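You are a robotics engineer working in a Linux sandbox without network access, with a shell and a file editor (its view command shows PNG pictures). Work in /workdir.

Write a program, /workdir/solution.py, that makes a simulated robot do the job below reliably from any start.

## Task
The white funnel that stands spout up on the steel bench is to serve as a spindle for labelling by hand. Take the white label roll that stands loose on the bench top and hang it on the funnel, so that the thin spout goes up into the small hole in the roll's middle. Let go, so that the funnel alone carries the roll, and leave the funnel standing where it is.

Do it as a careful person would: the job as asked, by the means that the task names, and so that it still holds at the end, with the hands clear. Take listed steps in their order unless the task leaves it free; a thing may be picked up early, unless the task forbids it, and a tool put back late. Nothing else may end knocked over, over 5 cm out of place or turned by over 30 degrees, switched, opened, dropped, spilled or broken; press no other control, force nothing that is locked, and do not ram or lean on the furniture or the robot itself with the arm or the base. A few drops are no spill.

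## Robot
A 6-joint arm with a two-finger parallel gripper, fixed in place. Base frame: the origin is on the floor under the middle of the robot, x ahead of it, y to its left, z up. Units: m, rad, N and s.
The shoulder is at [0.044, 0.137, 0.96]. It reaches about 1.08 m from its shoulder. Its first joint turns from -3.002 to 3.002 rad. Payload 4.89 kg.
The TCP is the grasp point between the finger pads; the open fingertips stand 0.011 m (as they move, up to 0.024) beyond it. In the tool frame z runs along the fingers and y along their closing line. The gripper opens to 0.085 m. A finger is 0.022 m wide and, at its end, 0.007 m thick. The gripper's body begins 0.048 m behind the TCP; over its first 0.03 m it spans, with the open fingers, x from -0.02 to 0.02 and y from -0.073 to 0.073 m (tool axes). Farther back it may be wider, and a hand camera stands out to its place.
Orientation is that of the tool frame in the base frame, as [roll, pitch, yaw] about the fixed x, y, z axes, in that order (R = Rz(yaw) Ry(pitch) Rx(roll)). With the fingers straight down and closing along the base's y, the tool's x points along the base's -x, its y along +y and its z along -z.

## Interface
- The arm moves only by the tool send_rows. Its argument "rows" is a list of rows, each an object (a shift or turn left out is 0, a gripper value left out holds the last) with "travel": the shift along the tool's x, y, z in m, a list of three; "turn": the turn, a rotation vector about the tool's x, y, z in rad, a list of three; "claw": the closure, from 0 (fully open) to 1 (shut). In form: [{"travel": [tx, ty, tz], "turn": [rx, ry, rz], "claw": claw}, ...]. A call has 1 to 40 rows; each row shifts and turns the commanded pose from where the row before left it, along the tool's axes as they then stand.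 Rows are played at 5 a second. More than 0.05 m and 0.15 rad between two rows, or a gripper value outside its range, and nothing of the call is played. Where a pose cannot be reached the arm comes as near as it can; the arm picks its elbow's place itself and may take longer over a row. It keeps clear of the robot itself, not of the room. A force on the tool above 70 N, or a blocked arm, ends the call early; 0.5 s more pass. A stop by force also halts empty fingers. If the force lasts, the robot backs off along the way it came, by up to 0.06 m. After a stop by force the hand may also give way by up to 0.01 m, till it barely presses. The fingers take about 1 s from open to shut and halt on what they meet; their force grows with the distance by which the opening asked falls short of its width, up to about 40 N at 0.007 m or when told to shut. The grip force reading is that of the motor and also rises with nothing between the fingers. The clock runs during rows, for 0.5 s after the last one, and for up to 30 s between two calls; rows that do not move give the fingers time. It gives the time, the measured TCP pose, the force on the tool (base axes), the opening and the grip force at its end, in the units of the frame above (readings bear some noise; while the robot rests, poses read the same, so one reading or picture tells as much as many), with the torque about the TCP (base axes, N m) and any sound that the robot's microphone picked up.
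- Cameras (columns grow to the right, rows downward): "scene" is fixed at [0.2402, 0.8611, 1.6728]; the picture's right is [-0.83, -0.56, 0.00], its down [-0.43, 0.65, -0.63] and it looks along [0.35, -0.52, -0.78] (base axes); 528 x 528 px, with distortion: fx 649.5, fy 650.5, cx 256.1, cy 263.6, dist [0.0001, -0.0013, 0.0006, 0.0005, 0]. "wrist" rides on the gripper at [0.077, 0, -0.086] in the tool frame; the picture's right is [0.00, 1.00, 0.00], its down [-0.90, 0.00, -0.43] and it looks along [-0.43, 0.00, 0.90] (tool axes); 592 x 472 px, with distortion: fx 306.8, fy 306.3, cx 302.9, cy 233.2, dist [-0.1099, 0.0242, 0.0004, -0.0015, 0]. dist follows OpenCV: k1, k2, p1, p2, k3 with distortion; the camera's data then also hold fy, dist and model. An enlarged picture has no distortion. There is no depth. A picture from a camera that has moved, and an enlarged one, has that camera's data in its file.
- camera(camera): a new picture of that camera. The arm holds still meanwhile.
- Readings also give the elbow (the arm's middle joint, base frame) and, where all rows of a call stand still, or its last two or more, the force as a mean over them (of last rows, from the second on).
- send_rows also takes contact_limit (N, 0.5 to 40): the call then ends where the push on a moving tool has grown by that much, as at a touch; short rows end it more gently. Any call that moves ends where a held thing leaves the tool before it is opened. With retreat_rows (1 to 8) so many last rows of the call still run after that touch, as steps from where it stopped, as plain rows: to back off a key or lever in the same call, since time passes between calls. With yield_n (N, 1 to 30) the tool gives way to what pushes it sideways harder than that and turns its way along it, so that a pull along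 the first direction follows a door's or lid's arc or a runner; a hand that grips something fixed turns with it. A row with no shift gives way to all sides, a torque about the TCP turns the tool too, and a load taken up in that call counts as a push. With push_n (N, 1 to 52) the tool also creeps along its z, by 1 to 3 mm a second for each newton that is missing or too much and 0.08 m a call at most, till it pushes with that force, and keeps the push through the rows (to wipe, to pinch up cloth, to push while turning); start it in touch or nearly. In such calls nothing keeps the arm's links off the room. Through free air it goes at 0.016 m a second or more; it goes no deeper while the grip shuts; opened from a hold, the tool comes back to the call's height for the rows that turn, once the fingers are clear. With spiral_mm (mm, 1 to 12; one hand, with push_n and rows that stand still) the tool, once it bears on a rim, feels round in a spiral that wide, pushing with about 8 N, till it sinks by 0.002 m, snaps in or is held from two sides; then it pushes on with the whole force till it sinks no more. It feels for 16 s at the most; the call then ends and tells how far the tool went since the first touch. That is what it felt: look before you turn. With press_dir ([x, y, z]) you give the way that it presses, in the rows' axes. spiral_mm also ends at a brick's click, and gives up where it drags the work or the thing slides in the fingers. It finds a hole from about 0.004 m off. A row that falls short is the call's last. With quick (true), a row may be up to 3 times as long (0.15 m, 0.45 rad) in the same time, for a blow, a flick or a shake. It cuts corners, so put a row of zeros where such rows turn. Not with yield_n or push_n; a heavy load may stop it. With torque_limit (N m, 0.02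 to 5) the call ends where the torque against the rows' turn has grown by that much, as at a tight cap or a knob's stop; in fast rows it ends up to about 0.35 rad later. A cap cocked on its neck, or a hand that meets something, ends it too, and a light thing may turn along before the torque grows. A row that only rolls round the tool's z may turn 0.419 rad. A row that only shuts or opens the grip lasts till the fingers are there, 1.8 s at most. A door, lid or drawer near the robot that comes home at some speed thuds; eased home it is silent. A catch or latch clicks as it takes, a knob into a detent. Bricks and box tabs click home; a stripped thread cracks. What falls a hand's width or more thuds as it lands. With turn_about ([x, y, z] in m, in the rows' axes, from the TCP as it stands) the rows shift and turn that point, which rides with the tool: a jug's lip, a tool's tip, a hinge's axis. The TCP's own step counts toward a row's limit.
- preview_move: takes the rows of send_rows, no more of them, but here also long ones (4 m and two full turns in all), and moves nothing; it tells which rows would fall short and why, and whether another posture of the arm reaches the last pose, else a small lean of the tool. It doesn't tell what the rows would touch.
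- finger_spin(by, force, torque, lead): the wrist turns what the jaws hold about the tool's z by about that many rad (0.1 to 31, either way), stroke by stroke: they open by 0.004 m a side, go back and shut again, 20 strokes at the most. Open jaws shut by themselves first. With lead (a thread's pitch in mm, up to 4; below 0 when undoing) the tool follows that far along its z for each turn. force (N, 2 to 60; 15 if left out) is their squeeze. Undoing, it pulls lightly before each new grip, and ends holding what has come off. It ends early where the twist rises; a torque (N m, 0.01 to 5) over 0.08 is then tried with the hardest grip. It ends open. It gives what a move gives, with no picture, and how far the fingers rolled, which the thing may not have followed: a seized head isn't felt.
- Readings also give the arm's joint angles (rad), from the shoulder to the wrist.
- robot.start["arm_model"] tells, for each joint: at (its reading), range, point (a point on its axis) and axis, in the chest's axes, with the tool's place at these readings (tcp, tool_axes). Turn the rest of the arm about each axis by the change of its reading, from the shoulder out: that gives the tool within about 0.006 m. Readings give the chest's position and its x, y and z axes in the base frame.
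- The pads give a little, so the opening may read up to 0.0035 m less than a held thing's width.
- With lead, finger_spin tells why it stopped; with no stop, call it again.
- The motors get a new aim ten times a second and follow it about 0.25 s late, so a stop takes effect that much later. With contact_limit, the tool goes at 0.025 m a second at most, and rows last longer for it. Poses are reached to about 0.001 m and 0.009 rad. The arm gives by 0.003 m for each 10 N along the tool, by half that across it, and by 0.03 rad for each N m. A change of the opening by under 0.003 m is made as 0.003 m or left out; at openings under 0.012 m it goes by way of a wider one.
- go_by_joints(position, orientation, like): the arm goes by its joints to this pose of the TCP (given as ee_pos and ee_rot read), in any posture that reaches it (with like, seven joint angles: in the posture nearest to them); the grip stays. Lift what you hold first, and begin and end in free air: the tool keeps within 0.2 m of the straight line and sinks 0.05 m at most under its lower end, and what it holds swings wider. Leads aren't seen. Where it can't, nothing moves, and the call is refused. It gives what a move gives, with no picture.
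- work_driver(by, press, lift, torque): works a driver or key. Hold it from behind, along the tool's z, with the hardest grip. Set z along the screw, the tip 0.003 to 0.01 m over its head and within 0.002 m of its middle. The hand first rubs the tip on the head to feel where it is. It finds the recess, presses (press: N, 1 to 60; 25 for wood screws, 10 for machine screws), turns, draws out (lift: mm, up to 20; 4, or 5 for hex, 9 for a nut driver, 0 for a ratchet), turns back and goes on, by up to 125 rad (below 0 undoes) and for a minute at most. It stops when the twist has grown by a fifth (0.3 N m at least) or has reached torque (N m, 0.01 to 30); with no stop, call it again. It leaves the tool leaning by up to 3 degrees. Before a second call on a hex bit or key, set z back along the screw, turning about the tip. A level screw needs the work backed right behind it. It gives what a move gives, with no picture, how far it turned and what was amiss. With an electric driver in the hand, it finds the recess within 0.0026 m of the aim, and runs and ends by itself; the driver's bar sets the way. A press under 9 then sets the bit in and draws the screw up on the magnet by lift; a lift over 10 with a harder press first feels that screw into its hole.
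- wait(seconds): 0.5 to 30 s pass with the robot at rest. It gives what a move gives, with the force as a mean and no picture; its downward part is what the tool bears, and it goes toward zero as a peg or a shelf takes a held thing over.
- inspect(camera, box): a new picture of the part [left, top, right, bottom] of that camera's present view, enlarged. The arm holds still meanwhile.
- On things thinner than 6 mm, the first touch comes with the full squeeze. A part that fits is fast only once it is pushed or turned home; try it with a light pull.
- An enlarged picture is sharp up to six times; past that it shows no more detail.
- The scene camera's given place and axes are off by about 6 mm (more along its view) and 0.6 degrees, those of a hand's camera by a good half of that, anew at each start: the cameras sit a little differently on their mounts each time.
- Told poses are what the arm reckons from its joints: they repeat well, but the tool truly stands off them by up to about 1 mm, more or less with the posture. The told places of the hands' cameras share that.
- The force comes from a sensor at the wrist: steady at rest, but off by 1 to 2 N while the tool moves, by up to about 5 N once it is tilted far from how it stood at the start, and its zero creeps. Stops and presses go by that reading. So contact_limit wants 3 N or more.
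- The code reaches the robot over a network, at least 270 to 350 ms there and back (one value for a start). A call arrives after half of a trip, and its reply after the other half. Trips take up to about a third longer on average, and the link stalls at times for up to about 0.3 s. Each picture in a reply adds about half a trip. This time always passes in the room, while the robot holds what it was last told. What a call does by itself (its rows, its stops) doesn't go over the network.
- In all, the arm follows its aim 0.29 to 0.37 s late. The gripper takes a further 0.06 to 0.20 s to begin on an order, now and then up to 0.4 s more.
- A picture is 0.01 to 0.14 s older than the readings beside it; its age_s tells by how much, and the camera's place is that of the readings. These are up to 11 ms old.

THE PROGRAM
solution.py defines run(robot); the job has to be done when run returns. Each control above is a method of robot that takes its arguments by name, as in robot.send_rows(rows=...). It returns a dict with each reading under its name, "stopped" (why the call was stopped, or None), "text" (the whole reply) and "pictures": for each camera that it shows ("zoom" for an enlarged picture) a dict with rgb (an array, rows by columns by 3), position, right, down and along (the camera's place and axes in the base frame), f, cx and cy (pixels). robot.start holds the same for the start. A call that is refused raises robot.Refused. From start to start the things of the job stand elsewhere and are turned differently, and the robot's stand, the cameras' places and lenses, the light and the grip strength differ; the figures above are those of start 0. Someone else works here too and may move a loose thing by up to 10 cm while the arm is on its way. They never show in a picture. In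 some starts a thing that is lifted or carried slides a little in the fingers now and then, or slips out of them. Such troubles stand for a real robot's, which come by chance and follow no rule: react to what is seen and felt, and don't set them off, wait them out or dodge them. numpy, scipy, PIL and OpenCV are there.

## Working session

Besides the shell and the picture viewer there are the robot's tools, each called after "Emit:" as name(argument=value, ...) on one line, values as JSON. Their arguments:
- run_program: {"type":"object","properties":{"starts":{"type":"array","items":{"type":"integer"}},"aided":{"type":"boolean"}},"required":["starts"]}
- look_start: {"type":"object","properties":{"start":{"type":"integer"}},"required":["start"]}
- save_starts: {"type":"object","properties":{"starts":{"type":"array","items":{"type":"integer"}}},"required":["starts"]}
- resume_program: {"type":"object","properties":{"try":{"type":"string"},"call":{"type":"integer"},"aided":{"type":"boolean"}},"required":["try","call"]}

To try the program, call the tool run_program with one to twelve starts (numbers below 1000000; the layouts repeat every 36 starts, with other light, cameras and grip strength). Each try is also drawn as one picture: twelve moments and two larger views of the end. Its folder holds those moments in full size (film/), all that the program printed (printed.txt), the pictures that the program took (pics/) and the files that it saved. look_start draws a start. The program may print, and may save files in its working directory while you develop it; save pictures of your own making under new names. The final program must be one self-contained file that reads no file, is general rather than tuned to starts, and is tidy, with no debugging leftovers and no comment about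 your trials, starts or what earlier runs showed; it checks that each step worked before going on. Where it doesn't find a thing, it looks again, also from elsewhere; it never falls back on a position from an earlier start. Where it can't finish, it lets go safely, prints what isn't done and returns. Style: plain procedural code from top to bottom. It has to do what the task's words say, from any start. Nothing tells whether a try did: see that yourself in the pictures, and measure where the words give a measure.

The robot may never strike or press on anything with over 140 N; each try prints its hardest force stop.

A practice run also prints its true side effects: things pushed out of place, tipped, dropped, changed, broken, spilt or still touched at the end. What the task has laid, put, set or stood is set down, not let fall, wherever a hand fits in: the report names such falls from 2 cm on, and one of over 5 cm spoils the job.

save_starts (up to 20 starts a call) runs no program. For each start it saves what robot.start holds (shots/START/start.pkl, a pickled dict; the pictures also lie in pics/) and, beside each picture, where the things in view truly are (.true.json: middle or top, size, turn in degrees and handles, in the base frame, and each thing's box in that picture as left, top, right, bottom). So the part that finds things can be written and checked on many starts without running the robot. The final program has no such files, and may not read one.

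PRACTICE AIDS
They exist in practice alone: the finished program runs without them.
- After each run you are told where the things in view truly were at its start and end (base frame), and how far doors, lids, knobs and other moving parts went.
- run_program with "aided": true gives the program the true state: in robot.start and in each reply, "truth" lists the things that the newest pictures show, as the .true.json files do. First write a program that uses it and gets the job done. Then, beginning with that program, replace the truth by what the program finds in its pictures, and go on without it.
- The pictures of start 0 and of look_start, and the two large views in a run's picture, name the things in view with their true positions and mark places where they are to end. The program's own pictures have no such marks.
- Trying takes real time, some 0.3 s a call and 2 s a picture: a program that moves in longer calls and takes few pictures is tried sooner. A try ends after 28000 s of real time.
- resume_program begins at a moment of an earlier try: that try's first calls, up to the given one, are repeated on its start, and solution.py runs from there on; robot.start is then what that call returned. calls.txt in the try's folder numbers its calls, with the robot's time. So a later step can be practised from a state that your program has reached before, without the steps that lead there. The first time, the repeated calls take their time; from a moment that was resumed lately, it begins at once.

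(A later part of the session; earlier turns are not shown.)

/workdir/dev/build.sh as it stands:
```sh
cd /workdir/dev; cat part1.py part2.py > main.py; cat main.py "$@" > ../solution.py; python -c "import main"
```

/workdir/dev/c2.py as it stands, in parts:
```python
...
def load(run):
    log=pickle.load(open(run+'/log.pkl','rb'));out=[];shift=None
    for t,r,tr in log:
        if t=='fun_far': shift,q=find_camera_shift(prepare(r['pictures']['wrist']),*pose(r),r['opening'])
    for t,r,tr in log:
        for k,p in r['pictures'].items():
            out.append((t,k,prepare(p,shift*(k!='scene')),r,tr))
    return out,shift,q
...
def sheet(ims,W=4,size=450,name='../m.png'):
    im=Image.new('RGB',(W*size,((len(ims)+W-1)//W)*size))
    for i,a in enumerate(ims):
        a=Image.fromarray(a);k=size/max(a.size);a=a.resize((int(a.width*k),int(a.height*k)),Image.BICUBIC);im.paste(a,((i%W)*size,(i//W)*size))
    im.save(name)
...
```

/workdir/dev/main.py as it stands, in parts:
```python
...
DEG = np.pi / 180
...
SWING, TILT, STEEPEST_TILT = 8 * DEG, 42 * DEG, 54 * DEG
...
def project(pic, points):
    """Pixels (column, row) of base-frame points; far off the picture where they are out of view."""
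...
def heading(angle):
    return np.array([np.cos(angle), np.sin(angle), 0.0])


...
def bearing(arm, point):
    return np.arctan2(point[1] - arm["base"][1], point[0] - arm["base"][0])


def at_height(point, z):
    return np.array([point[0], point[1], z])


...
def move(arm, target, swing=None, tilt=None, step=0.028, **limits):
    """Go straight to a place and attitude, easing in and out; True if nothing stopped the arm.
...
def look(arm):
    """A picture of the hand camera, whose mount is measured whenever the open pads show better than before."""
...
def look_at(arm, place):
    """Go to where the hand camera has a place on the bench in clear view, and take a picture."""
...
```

View /workdir/dev/v.png

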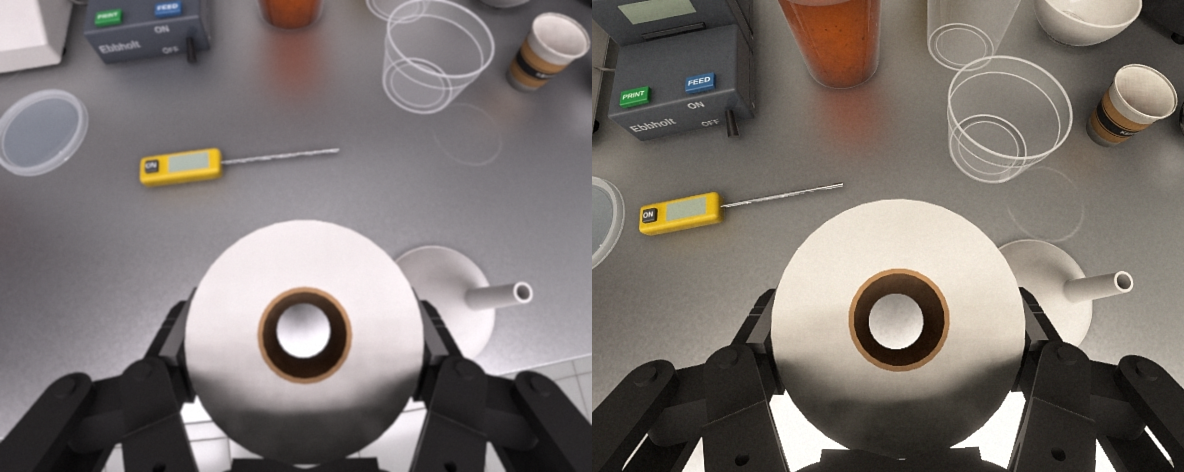

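Emit:
run_program(starts=[2,5,6,8,9,10,11,13,22,25,27,35], aided=true)

```text
start 2: the program ran to its end; ended at 50 s after 24 calls; force stops 0; side effects: none; picture: runs/008_start2/film.png
truly, at the start (base frame, m): label roll middle [0.132, 0.827, 0.929], turned 76.0 degrees; funnel middle [0.378, 0.864, 0.962], turned -110.0 degrees
truly, at the end (base frame, m): label roll middle [0.381, 0.873, 0.997], turned 60.0 degrees; funnel middle [0.378, 0.863, 0.962], turned -109.0 degrees; probe thermometer middle [0.231, 1.03, 0.909], turned 0.0 degrees; empty pint tub middle [0.49, 1.05, 0.937], turned 0.0 degrees; thermometer key middle [0.141, 1.03, 0.919], slid to -0.0 (shut 0.0, open 0.002); printer switch middle [0.22, 1.12, 0.918], turned to -24.0 degrees (shut -24.0, open 24.0)
truly, parts that move: thermometer key slides from 0 (shut) to 2 (open) mm: -0 at the start, -0 to -0 on the way, -0 at the end; printer switch turns from -24 (shut) to 24 (open) degrees: -24 at the start, -24 to -24 on the way, -24 at the end; top bench drawer unit drawer slides from 0 (shut) to 635 (open) mm: 0 at the start, 0 to 0 on the way, 0 at the end; second bench drawer unit drawer slides from 0 (shut) to 635 (open) mm: 0 at the start, 0 to 0 on the way, 0 at the end; feed key slides from 0 (shut) to 2 (open) mm: -0 at the start, -0 to -0 on the way, -0 at the end; print key slides from 0 (shut) to 2 (open) mm: -0 at the start, -0 to -0 on the way, -0 at the end
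Done: the roll hangs on the funnel's spout and the hand is clear.

start 5: the program ran to its end; ended at 52 s after 23 calls; force stops 0; side effects: none; picture: runs/008_start5/film.png
truly, at the start (base frame, m): label roll middle [0.053, 0.759, 0.929], turned -125.0 degrees; funnel middle [0.504, 0.754, 0.962], turned 4.0 degrees
truly, at the end (base frame, m): label roll middle [0.495, 0.753, 0.997], turned -155.0 degrees; funnel middle [0.505, 0.754, 0.962], turned 4.0 degrees; probe thermometer middle [0.27, 0.912, 0.909], turned 0.0 degrees; thermometer key middle [0.18, 0.912, 0.919], slid to -0.0 (shut 0.0, open 0.002); empty pint tub middle [0.49, 1.0, 0.937], turned 0.0 degrees
truly, parts that move: thermometer key slides from 0 (shut) to 2 (open) mm: -0 at the start, -0 to -0 on the way, -0 at the end; printer switch turns from -24 (shut) to 24 (open) degrees: -24 at the start, -24 to -24 on the way, -24 at the end; feed key slides from 0 (shut) to 2 (open) mm: -0 at the start, -0 to -0 on the way, -0 at the end; top bench drawer unit drawer slides from 0 (shut) to 635 (open) mm: 0 at the start, 0 to 0 on the way, 0 at the end; second bench drawer unit drawer slides from 0 (shut) to 635 (open) mm: 0 at the start, 0 to 0 on the way, 0 at the end; print key slides from 0 (shut) to 2 (open) mm: -0 at the start, -0 to -0 on the way, -0 at the end
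Done: the roll hangs on the funnel's spout and the hand is clear.

start 6: the program ran to its end; ended at 72 s after 36 calls; force stops 0; side effects: none; picture: runs/008_start6/film.png
truly, at the start (base frame, m): label roll middle [0.103, 0.844, 0.929], turned -34.0 degrees; funnel middle [0.468, 0.767, 0.962], turned -165.0 degrees
truly, at the end (base frame, m): label roll middle [0.479, 0.771, 0.997], turned -58.0 degrees; funnel middle [0.469, 0.768, 0.962], turned -165.0 degrees
truly, parts that move: thermometer key slides from 0 (shut) to 2 (open) mm: -0 at the start, -0 to -0 on the way, -0 at the end; print key slides from 0 (shut) to 2 (open) mm: -0 at the start, -0 to -0 on the way, -0 at the end; printer switch turns from -24 (shut) to 24 (open) degrees: -24 at the start, -24 to -24 on the way, -24 at the end; feed key slides from 0 (shut) to 2 (open) mm: -0 at the start, -0 to -0 on the way, -0 at the end; top bench drawer unit drawer slides from 0 (shut) to 635 (open) mm: 0 at the start, 0 to 0 on the way, 0 at the end; second bench drawer unit drawer slides from 0 (shut) to 635 (open) mm: 0 at the start, 0 to 0 on the way, 0 at the end
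The roll slipped out.
Done: the roll hangs on the funnel's spout and the hand is clear.

start 8: the program ran to its end; ended at 104 s after 47 calls; force stops 0; side effects: none; picture: runs/008_start8/film.png
truly, at the start (base frame, m): label roll middle [0.021, 0.807, 0.929], turned -168.0 degrees; funnel middle [0.301, 0.873, 0.962], turned -125.0 degrees
truly, at the end (base frame, m): label roll middle [0.306, 0.879, 0.997], turned -174.0 degrees; funnel middle [0.301, 0.872, 0.962], turned -125.0 degrees; thermometer key middle [0.267, 1.03, 0.919], slid to -0.0 (shut 0.0, open 0.002); probe thermometer middle [0.357, 1.03, 0.909], turned 0.0 degrees; tub lid middle [0.08, 1.045, 0.904], turned 0.0 degrees; printer switch middle [0.27, 1.12, 0.918], turned to -24.0 degrees (shut -24.0, open 24.0); feed key middle [0.255, 1.149, 0.954], slid to -0.0 (shut 0.0, open 0.002); print key middle [0.185, 1.149, 0.954], slid to -0.0 (shut 0.0, open 0.002)
truly, parts that move: thermometer key slides from 0 (shut) to 2 (open) mm: -0 at the start, -0 to -0 on the way, -0 at the end; printer switch turns from -24 (shut) to 24 (open) degrees: -24 at the start, -24 to -24 on the way, -24 at the end; feed key slides from 0 (shut) to 2 (open) mm: -0 at the start, -0 to -0 on the way, -0 at the end; print key slides from 0 (shut) to 2 (open) mm: -0 at the start, -0 to -0 on the way, -0 at the end; top bench drawer unit drawer slides from 0 (shut) to 635 (open) mm: 0 at the start, 0 to 0 on the way, 0 at the end; shop scale tare button slides from 0 (shut) to 2 (open) mm: -0 at the start, -0 to -0 on the way, -0 at the end
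The roll is not in the hand; looking for it again.
The roll is not in the hand; looking for it again.
Done: the roll hangs on the funnel's spout and the hand is clear.

start 9: the program ran to its end; ended at 50 s after 23 calls; force stops 0; side effects: none; picture: runs/008_start9/film.png
truly, at the start (base frame, m): label roll middle [-0.02, 0.769, 0.929], turned -12.0 degrees; funnel middle [0.469, 0.847, 0.962], turned 57.0 degrees
truly, at the end (base frame, m): label roll middle [0.466, 0.84, 0.997], turned -44.0 degrees; funnel middle [0.471, 0.848, 0.962], turned 57.0 degrees; probe thermometer middle [0.27, 0.977, 0.909], turned 0.0 degrees; thermometer key middle [0.18, 0.977, 0.919], slid to -0.0 (shut 0.0, open 0.002); empty pint tub middle [0.49, 1.05, 0.937], turned 0.0 degrees
truly, parts that move: thermometer key slides from 0 (shut) to 2 (open) mm: -0 at the start, -0 to -0 on the way, -0 at the end; shop scale tare button slides from 0 (shut) to 2 (open) mm: -0 at the start, -0 to -0 on the way, -0 at the end; print key slides from 0 (shut) to 2 (open) mm: -0 at the start, -0 to -0 on the way, -0 at the end; top bench drawer unit drawer slides from 0 (shut) to 635 (open) mm: 0 at the start, 0 to 0 on the way, 0 at the end; printer switch turns from -24 (shut) to 24 (open) degrees: -24 at the start, -24 to -24 on the way, -24 at the end; feed key slides from 0 (shut) to 2 (open) mm: -0 at the start, -0 to -0 on the way, -0 at the end; second bench drawer unit drawer slides from 0 (shut) to 635 (open) mm: 0 at the start, 0 to 0 on the way, 0 at the end
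Done: the roll hangs on the funnel's spout and the hand is clear.

start 10: the program ran to its end; ended at 48 s after 23 calls; force stops 0; side effects: none; picture: runs/008_start10/film.png
truly, at the start (base frame, m): label roll middle [0.057, 0.756, 0.929], turned -108.0 degrees; funnel middle [0.252, 0.839, 0.962], turned 11.0 degrees
truly, at the end (base frame, m): label roll middle [0.242, 0.838, 0.997], turned -120.0 degrees; funnel middle [0.253, 0.84, 0.962], turned 12.0 degrees; thermometer key middle [0.18, 1.037, 0.919], slid to -0.0 (shut 0.0, open 0.002); probe thermometer middle [0.27, 1.037, 0.909], turned 0.0 degrees; tub lid middle [0.03, 0.995, 0.904], turned 0.0 degrees; printer switch middle [0.22, 1.07, 0.918], turned to -24.0 degrees (shut -24.0, open 24.0); feed key middle [0.205, 1.099, 0.954], slid to -0.0 (shut 0.0, open 0.002); print key middle [0.135, 1.099, 0.954], slid to -0.0 (shut 0.0, open 0.002)
truly, parts that move: thermometer key slides from 0 (shut) to 2 (open) mm: -0 at the start, -0 to -0 on the way, -0 at the end; printer switch turns from -24 (shut) to 24 (open) degrees: -24 at the start, -24 to -24 on the way, -24 at the end; feed key slides from 0 (shut) to 2 (open) mm: -0 at the start, -0 to -0 on the way, -0 at the end; print key slides from 0 (shut) to 2 (open) mm: -0 at the start, -0 to -0 on the way, -0 at the end; top bench drawer unit drawer slides from 0 (shut) to 635 (open) mm: 0 at the start, 0 to 0 on the way, 0 at the end; second bench drawer unit drawer slides from 0 (shut) to 635 (open) mm: 0 at the start, 0 to 0 on the way, 0 at the end; shop scale tare button slides from 0 (shut) to 2 (open) mm: -0 at the start, -0 to -0 on the way, -0 at the end
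Done: the roll hangs on the funnel's spout and the hand is clear.

start 11: the program ran to its end; ended at 48 s after 23 calls; force stops 0; side effects: none; picture: runs/008_start11/film.png
truly, at the start (base frame, m): label roll middle [0.086, 0.829, 0.929], turned 97.0 degrees; funnel middle [0.305, 0.813, 0.962], turned -145.0 degrees
truly, at the end (base frame, m): label roll middle [0.313, 0.82, 0.997], turned 82.0 degrees; funnel middle [0.305, 0.815, 0.962], turned -145.0 degrees; probe thermometer middle [0.229, 0.98, 0.909], turned 0.0 degrees; thermometer key middle [0.139, 0.98, 0.919], slid to -0.0 (shut 0.0, open 0.002); empty pint tub middle [0.49, 1.0, 0.937], turned 0.0 degrees; printer switch middle [0.22, 1.07, 0.918], turned to -24.0 degrees (shut -24.0, open 24.0); tub lid middle [0.03, 0.995, 0.904], turned 0.0 degrees
truly, parts that move: thermometer key slides from 0 (shut) to 2 (open) mm: -0 at the start, -0 to -0 on the way, -0 at the end; printer switch turns from -24 (shut) to 24 (open) degrees: -24 at the start, -24 to -24 on the way, -24 at the end; feed key slides from 0 (shut) to 2 (open) mm: -0 at the start, -0 to -0 on the way, -0 at the end; print key slides from 0 (shut) to 2 (open) mm: -0 at the start, -0 to -0 on the way, -0 at the end; shop scale tare button slides from 0 (shut) to 2 (open) mm: -0 at the start, -0 to -0 on the way, -0 at the end
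Done: the roll hangs on the funnel's spout and the hand is clear.

start 13: the program ran to its end; ended at 51 s after 23 calls; force stops 0; side effects: none; picture: runs/008_start13/film.png
truly, at the start (base frame, m): label roll middle [0.589, 0.63, 0.929], turned -166.0 degrees; funnel middle [0.74, 0.363, 0.962], turned 47.0 degrees
truly, at the end (base frame, m): label roll middle [0.734, 0.356, 0.997], turned 171.0 degrees; funnel middle [0.741, 0.363, 0.962], turned 47.0 degrees; thermometer key middle [0.819, 0.494, 0.919], slid to -0.0 (shut 0.0, open 0.002); probe thermometer middle [0.882, 0.43, 0.909], turned -45.0 degrees
truly, parts that move: thermometer key slides from 0 (shut) to 2 (open) mm: -0 at the start, -0 to -0 on the way, -0 at the end; print key slides from 0 (shut) to 2 (open) mm: -0 at the start, -0 to -0 on the way, -0 at the end; feed key slides from 0 (shut) to 2 (open) mm: -0 at the start, -0 to -0 on the way, -0 at the end; printer switch turns from -24 (shut) to 24 (open) degrees: -24 at the start, -24 to -24 on the way, -24 at the end; shop scale tare button slides from 0 (shut) to 2 (open) mm: -0 at the start, -0 to -0 on the way, -0 at the end
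Done: the roll hangs on the funnel's spout and the hand is clear.

start 22: the program ran to its end; ended at 48 s after 17 calls; force stops 0; side effects: none; picture: runs/008_start22/film.png
truly, at the start (base frame, m): label roll middle [0.554, 0.696, 0.929], turned 16.0 degrees; funnel middle [1.007, 0.224, 0.962], turned -26.0 degrees
truly, at the end (base frame, m): label roll middle [0.554, 0.696, 0.929], turned 16.0 degrees; funnel middle [1.007, 0.224, 0.962], turned -26.0 degrees
Not done: the roll is not seen to hang on the funnel; no upright funnel was found.

start 25: the program ran to its end; ended at 51 s after 23 calls; force stops 0; side effects: none; picture: runs/008_start25/film.png
truly, at the start (base frame, m): label roll middle [0.031, 0.872, 0.929], turned 19.0 degrees; funnel middle [0.193, 0.814, 0.962], turned 159.0 degrees
truly, at the end (base frame, m): label roll middle [0.202, 0.811, 0.997], turned 7.0 degrees; funnel middle [0.192, 0.815, 0.962], turned 159.0 degrees; thermometer key middle [0.195, 1.03, 0.919], slid to -0.0 (shut 0.0, open 0.002); probe thermometer middle [0.285, 1.03, 0.909], turned 0.0 degrees; tub lid middle [0.08, 1.045, 0.904], turned 0.0 degrees
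truly, parts that move: thermometer key slides from 0 (shut) to 2 (open) mm: -0 at the start, -0 to -0 on the way, -0 at the end; print key slides from 0 (shut) to 2 (open) mm: -0 at the start, -0 to -0 on the way, -0 at the end; feed key slides from 0 (shut) to 2 (open) mm: -0 at the start, -0 to -0 on the way, -0 at the end; printer switch turns from -24 (shut) to 24 (open) degrees: -24 at the start, -24 to -24 on the way, -24 at the end; shop scale tare button slides from 0 (shut) to 2 (open) mm: -0 at the start, -0 to -0 on the way, -0 at the end
Done: the roll hangs on the funnel's spout and the hand is clear.

start 27: the program ran to its end; ended at 47 s after 23 calls; force stops 0; side effects: none; picture: runs/008_start27/film.png
truly, at the start (base frame, m): label roll middle [0.602, 0.656, 0.929], turned -11.0 degrees; funnel middle [0.641, 0.459, 0.962], turned -166.0 degrees
truly, at the end (base frame, m): label roll middle [0.651, 0.464, 0.997], turned -24.0 degrees; funnel middle [0.641, 0.461, 0.962], turned -166.0 degrees; thermometer key middle [0.791, 0.537, 0.919], slid to -0.0 (shut 0.0, open 0.002); probe thermometer middle [0.855, 0.473, 0.909], turned -45.0 degrees
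truly, parts that move: thermometer key slides from 0 (shut) to 2 (open) mm: -0 at the start, -0 to -0 on the way, -0 at the end; shop scale tare button slides from 0 (shut) to 2 (open) mm: -0 at the start, -0 to -0 on the way, -0 at the end; print key slides from 0 (shut) to 2 (open) mm: -0 at the start, -0 to -0 on the way, -0 at the end; feed key slides from 0 (shut) to 2 (open) mm: -0 at the start, -0 to -0 on the way, -0 at the end; printer switch turns from -24 (shut) to 24 (open) degrees: -24 at the start, -24 to -24 on the way, -24 at the end
Done: the roll hangs on the funnel's spout and the hand is clear.

start 35: the program ran to its end; ended at 78 s after 36 calls; force stops 0; side effects: none; picture: runs/008_start35/film.png
truly, at the start (base frame, m): label roll middle [0.485, 0.742, 0.929], turned 134.0 degrees; funnel middle [0.648, 0.45, 0.962], turned 148.0 degrees
truly, at the end (base frame, m): label roll middle [0.657, 0.447, 0.997], turned 113.0 degrees; funnel middle [0.648, 0.452, 0.962], turned 148.0 degrees; thermometer key middle [0.812, 0.645, 0.919], slid to -0.0 (shut 0.0, open 0.002); probe thermometer middle [0.875, 0.582, 0.909], turned -45.0 degrees
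truly, parts that move: thermometer key slides from 0 (shut) to 2 (open) mm: -0 at the start, -0 to -0 on the way, -0 at the end; shop scale tare button slides from 0 (shut) to 2 (open) mm: -0 at the start, -0 to -0 on the way, -0 at the end; print key slides from 0 (shut) to 2 (open) mm: -0 at the start, -0 to -0 on the way, -0 at the end; top bench drawer unit drawer slides from 0 (shut) to 635 (open) mm: 0 at the start, 0 to 0 on the way, 0 at the end; printer switch turns from -24 (shut) to 24 (open) degrees: -24 at the start, -24 to -24 on the way, -24 at the end; feed key slides from 0 (shut) to 2 (open) mm: -0 at the start, -0 to -0 on the way, -0 at the end
The roll is not in the hand; looking for it again.
Done: the roll hangs on the funnel's spout and the hand is clear.
```

```bash
cd /workdir/dev; cut -c1-170 ../runs/008_start22/lines.txt | head -24; python -c "
import pickle,numpy as np,cv2
from c2 import sheet
P=pickle.load(open('../runs/008_start22/pics.pkl','rb'))
sheet([p[1]['rgb'] for p in P[:6]],3,560,'v.png')
"; for s in 6 8 35; do grep -B1 -A1 'left the tool' ../runs/008_start$s/lines.txt | cut -c1-220; done
```

```text
pic0 {'camera': 'scene'} [('l', [0.554, 0.696, 0.929], 0), ('f', [1.007, 0.224, 0.962], 0)]
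10.9 send_rows39 [0.8437, 0.1974, 1.1103] F[0.7, 1.0, -0.8] o0.0853 g0.1 None [('l', [0.554, 0.696, 0.929], 0), ('f', [1.007, 0.224, 0.962], 0)]
pic1 {'camera': 'wrist'} [('l', [0.554, 0.696, 0.929], 0), ('f', [1.007, 0.224, 0.962], 0)]
   find_camera_shift -> ([0.0045, -0.0006, 0.0042], 0.625)
   best ((0.248, [1.0665, 0.57]))[0.24, 0.23]
pic2 {'camera': 'wrist'} [('l', [0.554, 0.696, 0.929], 0), ('f', [1.007, 0.224, 0.962], 0)]
   find_camera_shift -> ([0.0045, -0.0007, 0.0039], 0.875)
   best ((0.240, [1.0617, 0.5329]))[0.24, 0.22]
pic3 {'camera': 'wrist'} [('l', [0.554, 0.696, 0.929], 0), ('f', [1.007, 0.224, 0.962], 0)]
   find_camera_shift -> ([0.0045, -0.0006, 0.0042], 0.609)
   best ((0.267, [1.0642, 0.5724]))[0.27, 0.25]
21.5 send_rows5 [0.749, 0.1218, 1.1096] F[0.2, 1.0, -0.7] o0.0853 g0.2 None [('l', [0.554, 0.696, 0.929], 0), ('f', [1.007, 0.224, 0.962], 0)]
pic4 {'camera': 'wrist'} [('l', [0.554, 0.696, 0.929], 0), ('f', [1.007, 0.224, 0.962], 0)]
   find_camera_shift -> ([0.0069, -0.0025, -0.0029], 0.422)
   best ((0.269, [0.7134, -0.083]))[0.18, 0.16]
27.0 send_rows8 [0.6781, 0.3291, 1.1097] F[0.0, 0.1, -0.9] o0.0853 g0.1 None [('l', [0.554, 0.696, 0.929], 0), ('f', [1.007, 0.224, 0.962], 0)]
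pic5 {'camera': 'wrist'} [('l', [0.554, 0.696, 0.929], 0), ('f', [1.007, 0.224, 0.962], 0)]
   find_camera_shift -> ([0.0042, -0.0013, 0.0039], 0.688)
   best ((0.366, [1.0001, 0.2309]))[0.37, 0.37]
32.6 send_rows8 [0.5465, 0.5034, 1.1104] F[0.8, 0.1, -0.7] o0.0853 g0.0 None [('l', [0.554, 0.696, 0.929], 0), ('f', [1.007, 0.224, 0.962], 0)]
pic6 {'camera': 'wrist'} [('l', [0.554, 0.696, 0.929], 0), ('f', [1.007, 0.224, 0.962], 0)]
   find_camera_shift -> ([0.0043, -0.0011, 0.0036], 0.922)
   best ((0.248, [0.6384, 0.3157]))[0.21, 0.21]
38.2 send_rows8 [0.3665, 0.6285, 1.1117] F[0.8, 0.0, -1.3] o0.0853 g0.0 None [('l', [0.554, 0.696, 0.929], 0), ('f', [1.007, 0.224, 0.962], 0)]
   pick_up -> True
32.4 send_rows10 [0.3281, 0.7994, 1.0799] F[2.1, -1.6, 2.3] o0.0055 g1.1 stopped in row 9: the held thing left the tool; th [('l', [0.317, 0.78, 0.929], 0), ('f', [0.468, 0.767, 0.962], 0)] THUD
34.7 send_rows1 [0.3279, 0.7994, 1.0798] F[1.9, -1.2, 2.5] o0.0852 g0.1 None [('l', [0.317, 0.78, 0.929], 0), ('f', [0.468, 0.767, 0.962], 0)]
28.5 send_rows1 [0.0214, 0.8063, 0.9362] F[0.3, -0.3, 0.3] o0.072 g28.6 None [('l', [0.021, 0.807, 0.929], 0), ('f', [0.301, 0.873, 0.962], 0)]
30.5 send_rows8 [0.021, 0.8065, 1.0378] F[0.5, -0.6, -0.8] o0.0405 g1.3 stopped in row 6: the held thing left the tool; th [('l', [0.021, 0.808, 0.929], 0), ('f', [0.301, 0.873, 0.962], 0)]
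   pick_up -> False
--
54.1 send_rows1 [0.021, 0.8072, 0.9362] F[0.4, -0.6, -0.7] o0.072 g28.2 None [('l', [0.021, 0.808, 0.929], 0), ('f', [0.301, 0.873, 0.962], 0)]
57.0 send_rows8 [0.0218, 0.8066, 1.0803] F[0.8, -0.4, -0.6] o0.0573 g1.2 stopped in row 8: the held thing left the tool; th [('l', [0.021, 0.807, 0.929], 0), ('f', [0.301, 0.873, 0.962], 0)] THUD
   pick_up -> False
30.0 send_rows1 [0.4851, 0.7427, 0.9368] F[-0.3, 0.2, 0.4] o0.072 g27.2 None [('l', [0.485, 0.742, 0.929], 0), ('f', [0.648, 0.45, 0.962], 0)]
32.1 send_rows8 [0.4849, 0.7427, 1.0675] F[0.0, 0.3, -0.4] o0.0477 g1.6 stopped in row 7: the held thing left the tool; th [('l', [0.481, 0.742, 0.929], 0), ('f', [0.648, 0.45, 0.962], 0)]
   pick_up -> False
```

View /workdir/dev/v.png

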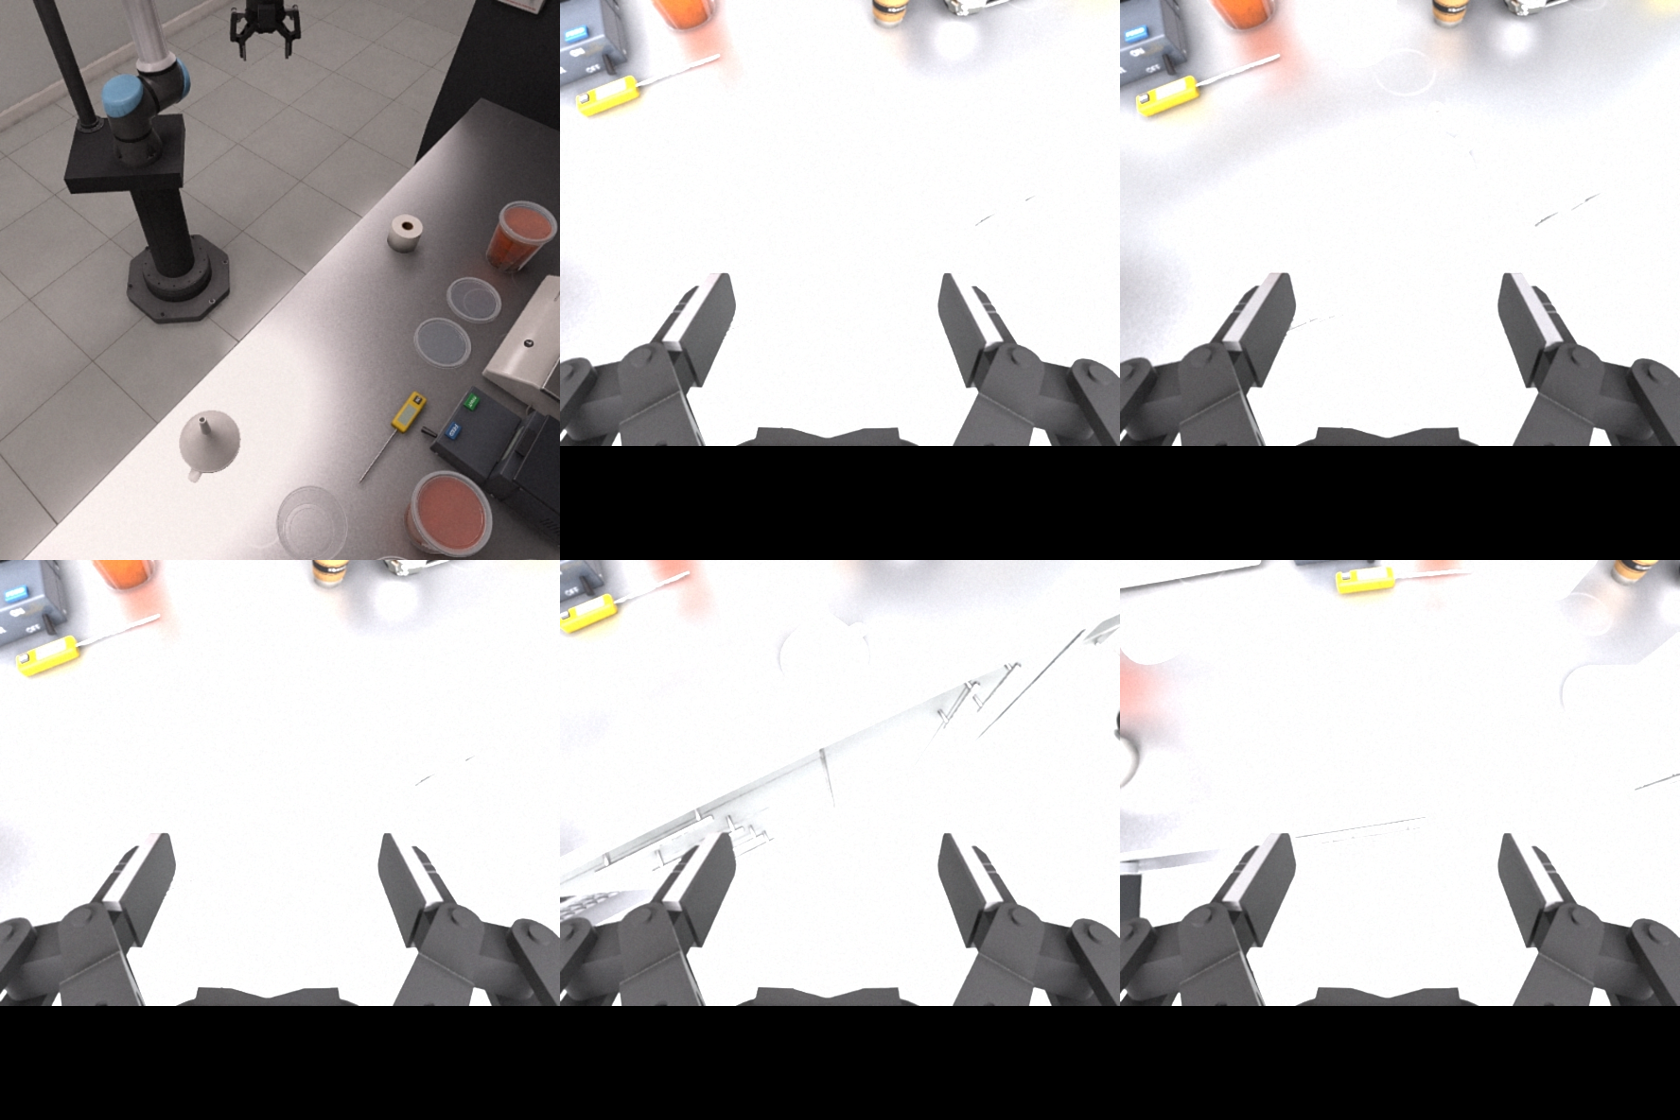

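```bash
cd /workdir/dev; ls ../shots | tr '\n' ' '; ls ../shots/22 ../shots/22/pics; cat ../shots/22/pics/*wrist.json; python -c "
import pickle,numpy as np,cv2,glob
from c2 import sheet
P=pickle.load(open('../runs/008_start22/pics.pkl','rb'))
S=pickle.load(open('../shots/22/start.pkl','rb'))
S0=pickle.load(open('../shots/0/start.pkl','rb'))
sheet([S['pictures']['wrist']['rgb'],S0['pictures']['wrist']['rgb']]+[p[1]['rgb'] for p in P[6:10]],3,500,'v.png')
for s in range(38):
    S=pickle.load(open(f'../shots/{s}/start.pkl','rb'));w=S['pictures']['wrist']['rgb'].mean(2);c=S['pictures']['scene']['rgb'].mean(2)
    print(s,np.percentile(w,[10,50,90,99]).round(),round(w.mean()),np.percentile(c,[10,50,90,99]).round(),round(c.mean()))
for r in sorted(glob.glob('../runs/00[78]_*')):
    P=pickle.load(open(r+'/pics.pkl','rb'))
    print(r[8:],[(round(p[1]['rgb'].mean()),round((p[1]['rgb'].min(2)>245).mean(),2)) for p in P if p[0]=='wrist'][:7])
"
```

```text
0 1 10 11 12 13 14 15 16 17 18 19 2 20 21 22 23 24 25 26 27 28 29 3 30 31 32 33 34 35 36 37 4 5 6 7 72 73 8 9 ../shots/22:
pics
start.pkl

../shots/22/pics:
000_scene.json
000_scene.png
000_scene.true.json
000_wrist.json
000_wrist.png
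000_wrist.true.json
{"position": [0.1973, 0.3873, 1.3179], "right": [-0.0014, 1.0, 0.0004], "down": [0.9015, 0.0011, 0.4328], "along": [0.4328, 0.001, -0.9015], "f": 306.8, "cx": 302.9, "cy": 233.2, "fy": 306.3, "dist": [-0.1099, 0.0242, 0.0004, -0.0015, 0], "model": "radial", "age_s": 0.017}0 [ 36. 141. 204. 255.] 138 [107. 147. 190. 235.] 144
1 [ 30. 108. 171. 228.] 108 [ 46. 127. 201. 247.] 125
2 [ 27. 141. 178. 231.] 121 [ 59. 118. 217. 229.] 126
3 [ 39. 135. 225. 254.] 131 [ 98. 179. 255. 255.] 186
4 [ 36. 141. 193. 244.] 130 [ 58. 158. 237. 255.] 149
5 [ 34. 154. 182. 236.] 132 [114. 143. 187. 245.] 142
6 [ 36. 144. 200. 253.] 133 [ 38. 148. 220. 248.] 139
7 [ 34. 150. 190. 251.] 133 [ 38. 145. 224. 255.] 136
8 [ 25. 118. 150. 188.] 104 [128. 174. 225. 255.] 171
9 [ 35. 136. 191. 253.] 128 [ 36. 117. 176. 221.] 118
10 [ 41. 154. 216. 255.] 143 [ 35. 160. 212. 255.] 139
11 [ 34. 156. 205. 255.] 139 [ 72. 160. 222. 254.] 154
12 [ 48. 141. 213. 254.] 139 [ 78. 156. 255. 255.] 168
13 [ 41. 149. 207. 255.] 143 [ 44. 166. 194. 240.] 144
14 [ 34. 137. 183. 242.] 125 [ 80. 155. 179. 204.] 141
15 [ 36. 150. 199. 250.] 135 [ 97. 160. 213. 255.] 157
16 [ 36. 163. 199. 249.] 139 [105. 175. 199. 237.] 161
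17 [ 30. 138. 200. 254.] 129 [ 31. 106. 157. 210.] 104
18 [ 38. 161. 210. 255.] 143 [ 37. 139. 189. 236.] 131
19 [ 43. 149. 202. 254.] 141 [ 38. 121. 193. 247.] 123
20 [ 31. 145. 168. 224.] 122 [ 38. 129. 180. 241.] 122
21 [ 27. 120. 170. 232.] 111 [ 34. 118. 175. 233.] 113
22 [ 86. 252. 255. 255.] 205 [ 38. 134. 230. 244.] 128
23 [ 39. 137. 190. 241.] 130 [ 38. 136. 201. 242.] 132
24 [ 34. 142. 199. 255.] 132 [ 37. 104. 159. 202.] 105
25 [ 35. 171. 206. 254.] 143 [ 96. 121. 161. 211.] 122
26 [ 28. 129. 174. 233.] 117 [ 53. 150. 178. 223.] 137
27 [ 38. 134. 183. 237.] 129 [ 57. 151. 214. 250.] 143
28 [ 34. 159. 190. 240.] 136 [ 35. 145. 202. 252.] 132
29 [ 30. 129. 185. 226.] 120 [ 89. 183. 215. 254.] 168
30 [ 41. 150. 223. 255.] 141 [ 44. 141. 208. 254.] 134
31 [ 34. 132. 188. 237.] 124 [ 52. 157. 206. 255.] 141
32 [ 31. 118. 175. 228.] 116 [ 45. 155. 249. 255.] 145
33 [ 33. 137. 194. 251.] 129 [ 34. 129. 195. 252.] 121
34 [ 30. 114. 186. 247.] 110 [ 63. 160. 238. 255.] 151
35 [ 46. 150. 205. 253.] 144 [ 85. 156. 200. 251.] 152
36 [ 37. 120. 201. 254.] 120 [ 42. 122. 162. 225.] 116
37 [ 42. 146. 190. 239.] 137 [125. 184. 203. 255.] 172
007_start0 [(130, np.float64(0.03)), (130, np.float64(0.04)), (113, np.float64(0.06)), (122, np.float64(0.04)), (131, np.float64(0.06)), (126, np.float64(0.01)), (121, np.float64(0.01))]
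007_start1 [(134, np.float64(0.01)), (119, np.float64(0.0)), (133, np.float64(0.05)), (134, np.float64(0.02)), (111, np.float64(0.0)), (130, np.float64(0.05)), (125, np.float64(0.01))]
007_start14 [(130, np.float64(0.03)), (113, np.float64(0.0)), (109, np.float64(0.07)), (127, np.float64(0.02)), (127, np.float64(0.0)), (131, np.float64(0.02)), (106, np.float64(0.06))]
007_start7 [(132, np.float64(0.03)), (125, np.float64(0.0)), (119, np.float64(0.02)), (119, np.float64(0.03)), (123, np.float64(0.05)), (128, np.float64(0.05)), (136, np.float64(0.05))]
008_start10 [(153, np.float64(0.1)), (143, np.float64(0.05)), (138, np.float64(0.08)), (121, np.float64(0.0)), (136, np.float64(0.08)), (135, np.float64(0.07)), (139, np.float64(0.03))]
008_start11 [(138, np.float64(0.02)), (129, np.float64(0.0)), (117, np.float64(0.06)), (126, np.float64(0.01)), (124, np.float64(0.02)), (130, np.float64(0.03)), (127, np.float64(0.0))]
008_start13 [(150, np.float64(0.06)), (142, np.float64(0.07)), (116, np.float64(0.07)), (130, np.float64(0.06)), (142, np.float64(0.1)), (136, np.float64(0.05)), (133, np.float64(0.02))]
008_start2 [(126, np.float64(0.0)), (126, np.float64(0.01)), (111, np.float64(0.02)), (124, np.float64(0.02)), (110, np.float64(0.0)), (106, np.float64(0.0)), (118, np.float64(0.0))]
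008_start22 [(227, np.float64(0.76)), (221, np.float64(0.6)), (228, np.float64(0.77)), (228, np.float64(0.74)), (228, np.float64(0.76)), (209, np.float64(0.52)), (206, np.float64(0.56))]
008_start25 [(128, np.float64(0.0)), (131, np.float64(0.05)), (118, np.float64(0.06)), (130, np.float64(0.09)), (124, np.float64(0.01)), (133, np.float64(0.07)), (132, np.float64(0.03))]
008_start27 [(140, np.float64(0.01)), (120, np.float64(0.0)), (110, np.float64(0.0)), (121, np.float64(0.0)), (132, np.float64(0.0)), (133, np.float64(0.0)), (135, np.float64(0.01))]
008_start35 [(132, np.float64(0.0)), (127, np.float64(0.0)), (111, np.float64(0.0)), (148, np.float64(0.05)), (143, np.float64(0.06)), (106, np.float64(0.0)), (126, np.float64(0.01))]
008_start5 [(129, np.float64(0.0)), (123, np.float64(0.0)), (121, np.float64(0.07)), (124, np.float64(0.01)), (119, np.float64(0.0)), (127, np.float64(0.01)), (138, np.float64(0.02))]
008_start6 [(131, np.float64(0.0)), (131, np.float64(0.01)), (119, np.float64(0.06)), (125, np.float64(0.0)), (132, np.float64(0.0)), (140, np.float64(0.05)), (123, np.float64(0.0))]
008_start8 [(116, np.float64(0.0)), (95, np.float64(0.0)), (86, np.float64(0.0)), (105, np.float64(0.0)), (98, np.float64(0.0)), (88, np.float64(0.0)), (109, np.float64(0.0))]
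008_start9 [(120, np.float64(0.0)), (109, np.float64(0.0)), (119, np.float64(0.0)), (102, np.float64(0.0)), (111, np.float64(0.01)), (117, np.float64(0.02)), (120, np.float64(0.0))]
```

View /workdir/dev/v.png

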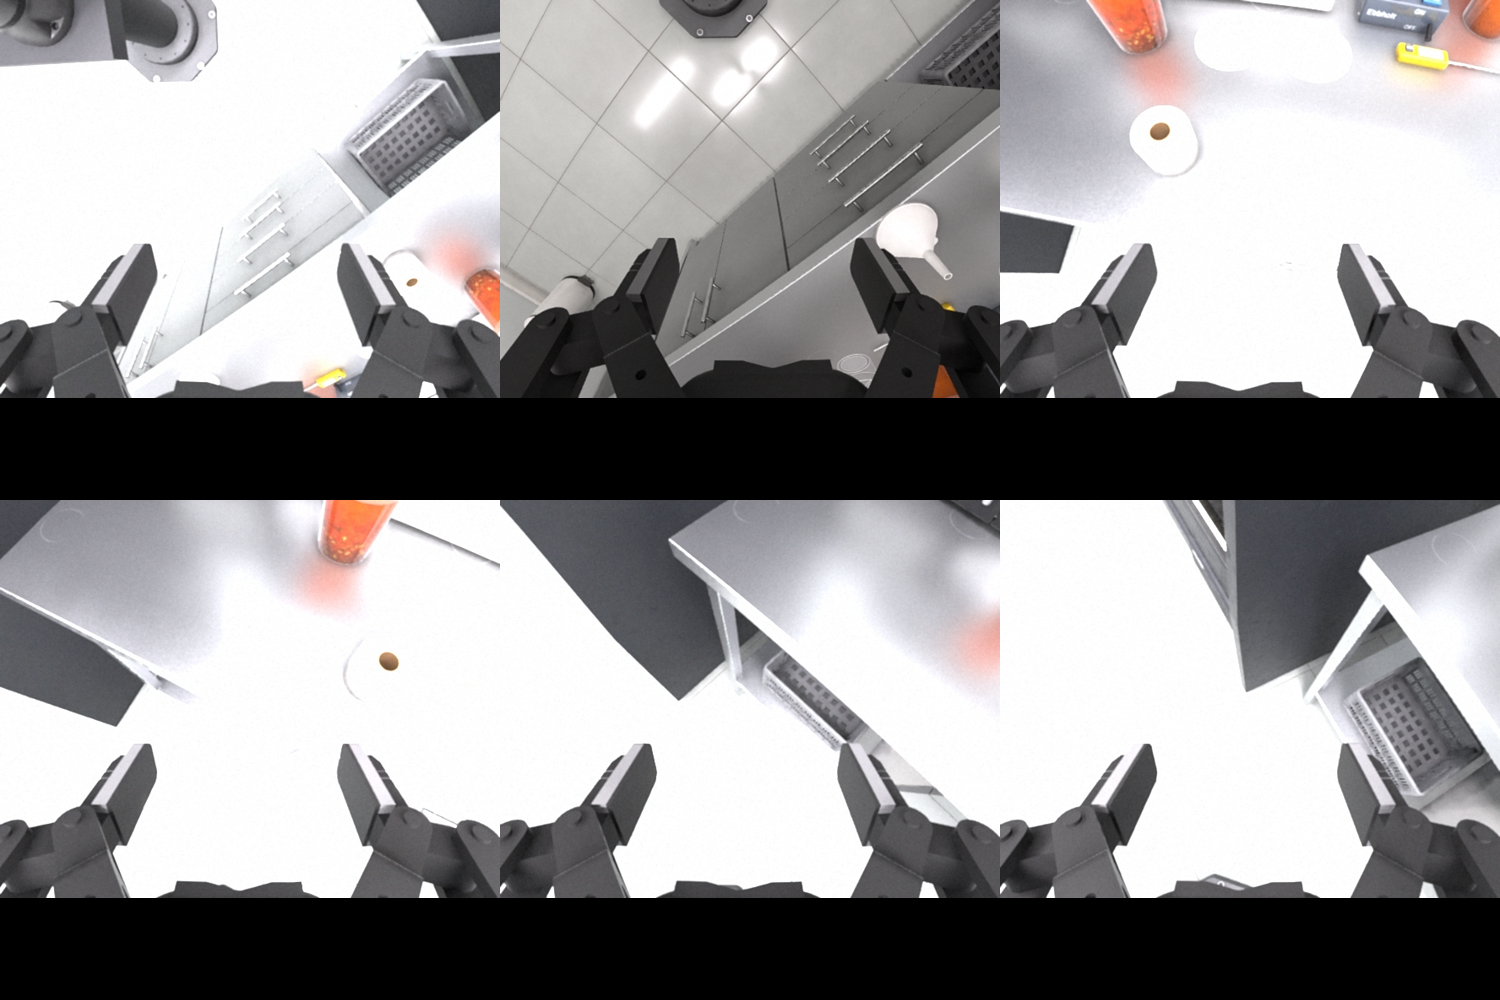

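Emit:
save_starts(starts=[58,94,130,38,39,40,41,42,43,44,45,46,47,48,49,50,51,52,53,54])

```text
shots/58: start.pkl, pics/000_scene.true.json, pics/000_wrist.true.json
shots/94: start.pkl, pics/000_scene.true.json, pics/000_wrist.true.json
shots/130: start.pkl, pics/000_scene.true.json, pics/000_wrist.true.json
shots/38: start.pkl, pics/000_scene.true.json, pics/000_wrist.true.json
shots/39: start.pkl, pics/000_scene.true.json, pics/000_wrist.true.json
shots/40: start.pkl, pics/000_scene.true.json, pics/000_wrist.true.json
shots/41: start.pkl, pics/000_scene.true.json, pics/000_wrist.true.json
shots/42: start.pkl, pics/000_scene.true.json, pics/000_wrist.true.json
shots/43: start.pkl, pics/000_scene.true.json, pics/000_wrist.true.json
shots/44: start.pkl, pics/000_scene.true.json, pics/000_wrist.true.json
shots/45: start.pkl, pics/000_scene.true.json, pics/000_wrist.true.json
shots/46: start.pkl, pics/000_scene.true.json, pics/000_wrist.true.json
shots/47: start.pkl, pics/000_scene.true.json, pics/000_wrist.true.json
shots/48: start.pkl, pics/000_scene.true.json, pics/000_wrist.true.json
shots/49: start.pkl, pics/000_scene.true.json, pics/000_wrist.true.json
shots/50: start.pkl, pics/000_scene.true.json, pics/000_wrist.true.json
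shots/51: start.pkl, pics/000_scene.true.json, pics/000_wrist.true.json
shots/52: start.pkl, pics/000_scene.true.json, pics/000_wrist.true.json
shots/53: start.pkl, pics/000_scene.true.json, pics/000_wrist.true.json
shots/54: start.pkl, pics/000_scene.true.json, pics/000_wrist.true.json
```

```bash
cd /workdir/dev; cat > x_zoom.py <<'EOF'

def make_arm(robot):
    chest, chest_axes = np.array(robot.start["chest position"]), np.array(robot.start["chest axes"]).T
    model = robot.start["arm_model"]
    return {"robot": robot, "reading": robot.start, "model": model, "chest position": chest, "chest axes": chest_axes,
           "base": chest + chest_axes @ model["point"][0], "camera shift": np.zeros(3), "pads seen": 0.4}
def run(robot):
    import pickle
    arm=make_arm(robot); out=[]
    f=np.array([0.998,0.228])
    pic=look_at(arm,f); out.append(pic['rgb'])
    u,v=project(pic,np.array([[f[0],f[1],0.94]]))[0]
    for h in (100,50):
        r=robot.inspect(camera='wrist',box=[int(u-h),int(max(v-h,0)),int(u+h),int(v+h)]); out.append(r['pictures']['zoom']['rgb'])
    print({k:(v if k!='rgb' else v.shape) for k,v in r['pictures']['zoom'].items()})
    for i in range(3):
        robot.wait(seconds=3); out.append(look(arm)['rgb'])
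    move(arm,at_height(f,1.07)-0.03*heading(bearing(arm,f)),SWING,50*DEG); out.append(look(arm)['rgb'])
    out.append(robot.camera(camera='scene')['pictures']['scene']['rgb'])
    pickle.dump(out,open('z.pkl','wb'))
EOF
sh build.sh x_zoom.py
```

```text
(no output)
```

Emit:
run_program(starts=[22], aided=true)

```text
start 22: the program ran to its end; ended at 31 s after 13 calls; force stops 0; side effects: none; picture: runs/010_start22/film.png
truly, at the start (base frame, m): label roll middle [0.554, 0.696, 0.929], turned 16.0 degrees; funnel middle [1.007, 0.224, 0.962], turned -26.0 degrees
truly, at the end (base frame, m): label roll middle [0.554, 0.696, 0.929], turned 16.0 degrees; funnel middle [1.007, 0.224, 0.962], turned -26.0 degrees; empty pint tub middle [1.159, 0.396, 0.937], turned -45.0 degrees; used tasting cup middle [1.262, 0.294, 0.935], turned -45.0 degrees; ladle middle [1.413, 0.112, 0.944], turned 135.0 degrees; probe thermometer middle [1.019, 0.567, 0.909], turned -45.0 degrees; empty quart tub middle [1.273, 0.495, 0.966], turned -45.0 degrees; tub lid middle [1.166, 0.602, 1.03], turned -35.0 degrees; thermometer key middle [0.955, 0.63, 0.919], slid to -0.0 (shut 0.0, open 0.002); carrot ginger soup tub middle [1.166, 0.602, 0.966], turned -35.0 degrees; printer switch middle [1.018, 0.637, 0.918], turned to -24.0 degrees (shut -24.0, open 24.0)
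truly, parts that move: thermometer key slides from 0 (shut) to 2 (open) mm: -0 at the start, -0 to -0 on the way, -0 at the end; printer switch turns from -24 (shut) to 24 (open) degrees: -24 at the start, -24 to -24 on the way, -24 at the end
{'position': array([0.8524, 0.1931, 1.2256]), 'right': array([ 0.3724, -0.928 ,  0.0043]), 'down': array([-0.8904, -0.3586, -0.2803]), 'along': array([ 0.2616,  0.1006, -0.9599]), 'f': 1425.1, 'cx': 223.6, 'cy': 523.5, 'age_s': 0.045, 'rgb': (476, 592, 3)}
```

```bash
cd /workdir/dev; python -c "
import pickle,numpy as np,cv2,glob
from c2 import sheet
sheet(pickle.load(open('../runs/010_start22/z.pkl','rb')),4,420,'v.png')
for s in [58,94,130]+list(range(38,55))+[72,73]:
    S=pickle.load(open(f'../shots/{s}/start.pkl','rb'));w=S['pictures']['wrist']['rgb'].mean(2);c=S['pictures']['scene']['rgb'].mean(2)
    print(s,np.percentile(w,[10,50,90,99]).round(),round(w.mean()),np.percentile(c,[10,50,90,99]).round(),round(c.mean()))
"
```

```text
58 [ 32. 111. 183. 245.] 109 [ 33. 112. 181. 225.] 112
94 [ 32. 125. 185. 238.] 122 [ 84. 121. 235. 241.] 136
130 [ 23.  91. 140. 189.] 87 [ 69. 131. 222. 255.] 136
38 [ 28. 124. 164. 223.] 113 [ 60. 126. 236. 247.] 134
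39 [ 50. 168. 213. 255.] 155 [ 46. 145. 248. 253.] 141
40 [ 45. 187. 216. 255.] 161 [ 39. 161. 200. 251.] 142
41 [ 30. 130. 172. 226.] 117 [ 38. 126. 194. 242.] 128
42 [ 35. 169. 195. 246.] 139 [ 64. 143. 216. 251.] 140
43 [ 34. 155. 195. 243.] 134 [ 70. 124. 196. 235.] 129
44 [ 34. 151. 212. 255.] 138 [ 34. 115. 179. 237.] 113
45 [ 35. 169. 194. 247.] 143 [ 79. 160. 235. 255.] 157
46 [ 32. 140. 187. 238.] 126 [ 37. 143. 191. 238.] 128
47 [ 37. 159. 211. 255.] 142 [ 33. 113. 171. 224.] 109
48 [ 32. 117. 187. 244.] 113 [ 62. 131. 253. 255.] 149
49 [ 31. 118. 167. 213.] 111 [104. 162. 180. 243.] 150
50 [ 33. 150. 178. 219.] 126 [ 68. 125. 186. 233.] 128
51 [ 31. 143. 178. 236.] 126 [ 97. 159. 204. 255.] 154
52 [ 35. 158. 203. 254.] 140 [ 84. 164. 206. 255.] 155
53 [ 31. 146. 188. 255.] 129 [ 33. 127. 231. 255.] 127
54 [ 31. 138. 184. 246.] 124 [ 44. 121. 156. 216.] 115
72 [ 34. 126. 174. 230.] 119 [ 40. 103. 134. 194.] 100
73 [ 42. 129. 202. 249.] 127 [ 56. 189. 252. 255.] 167
```

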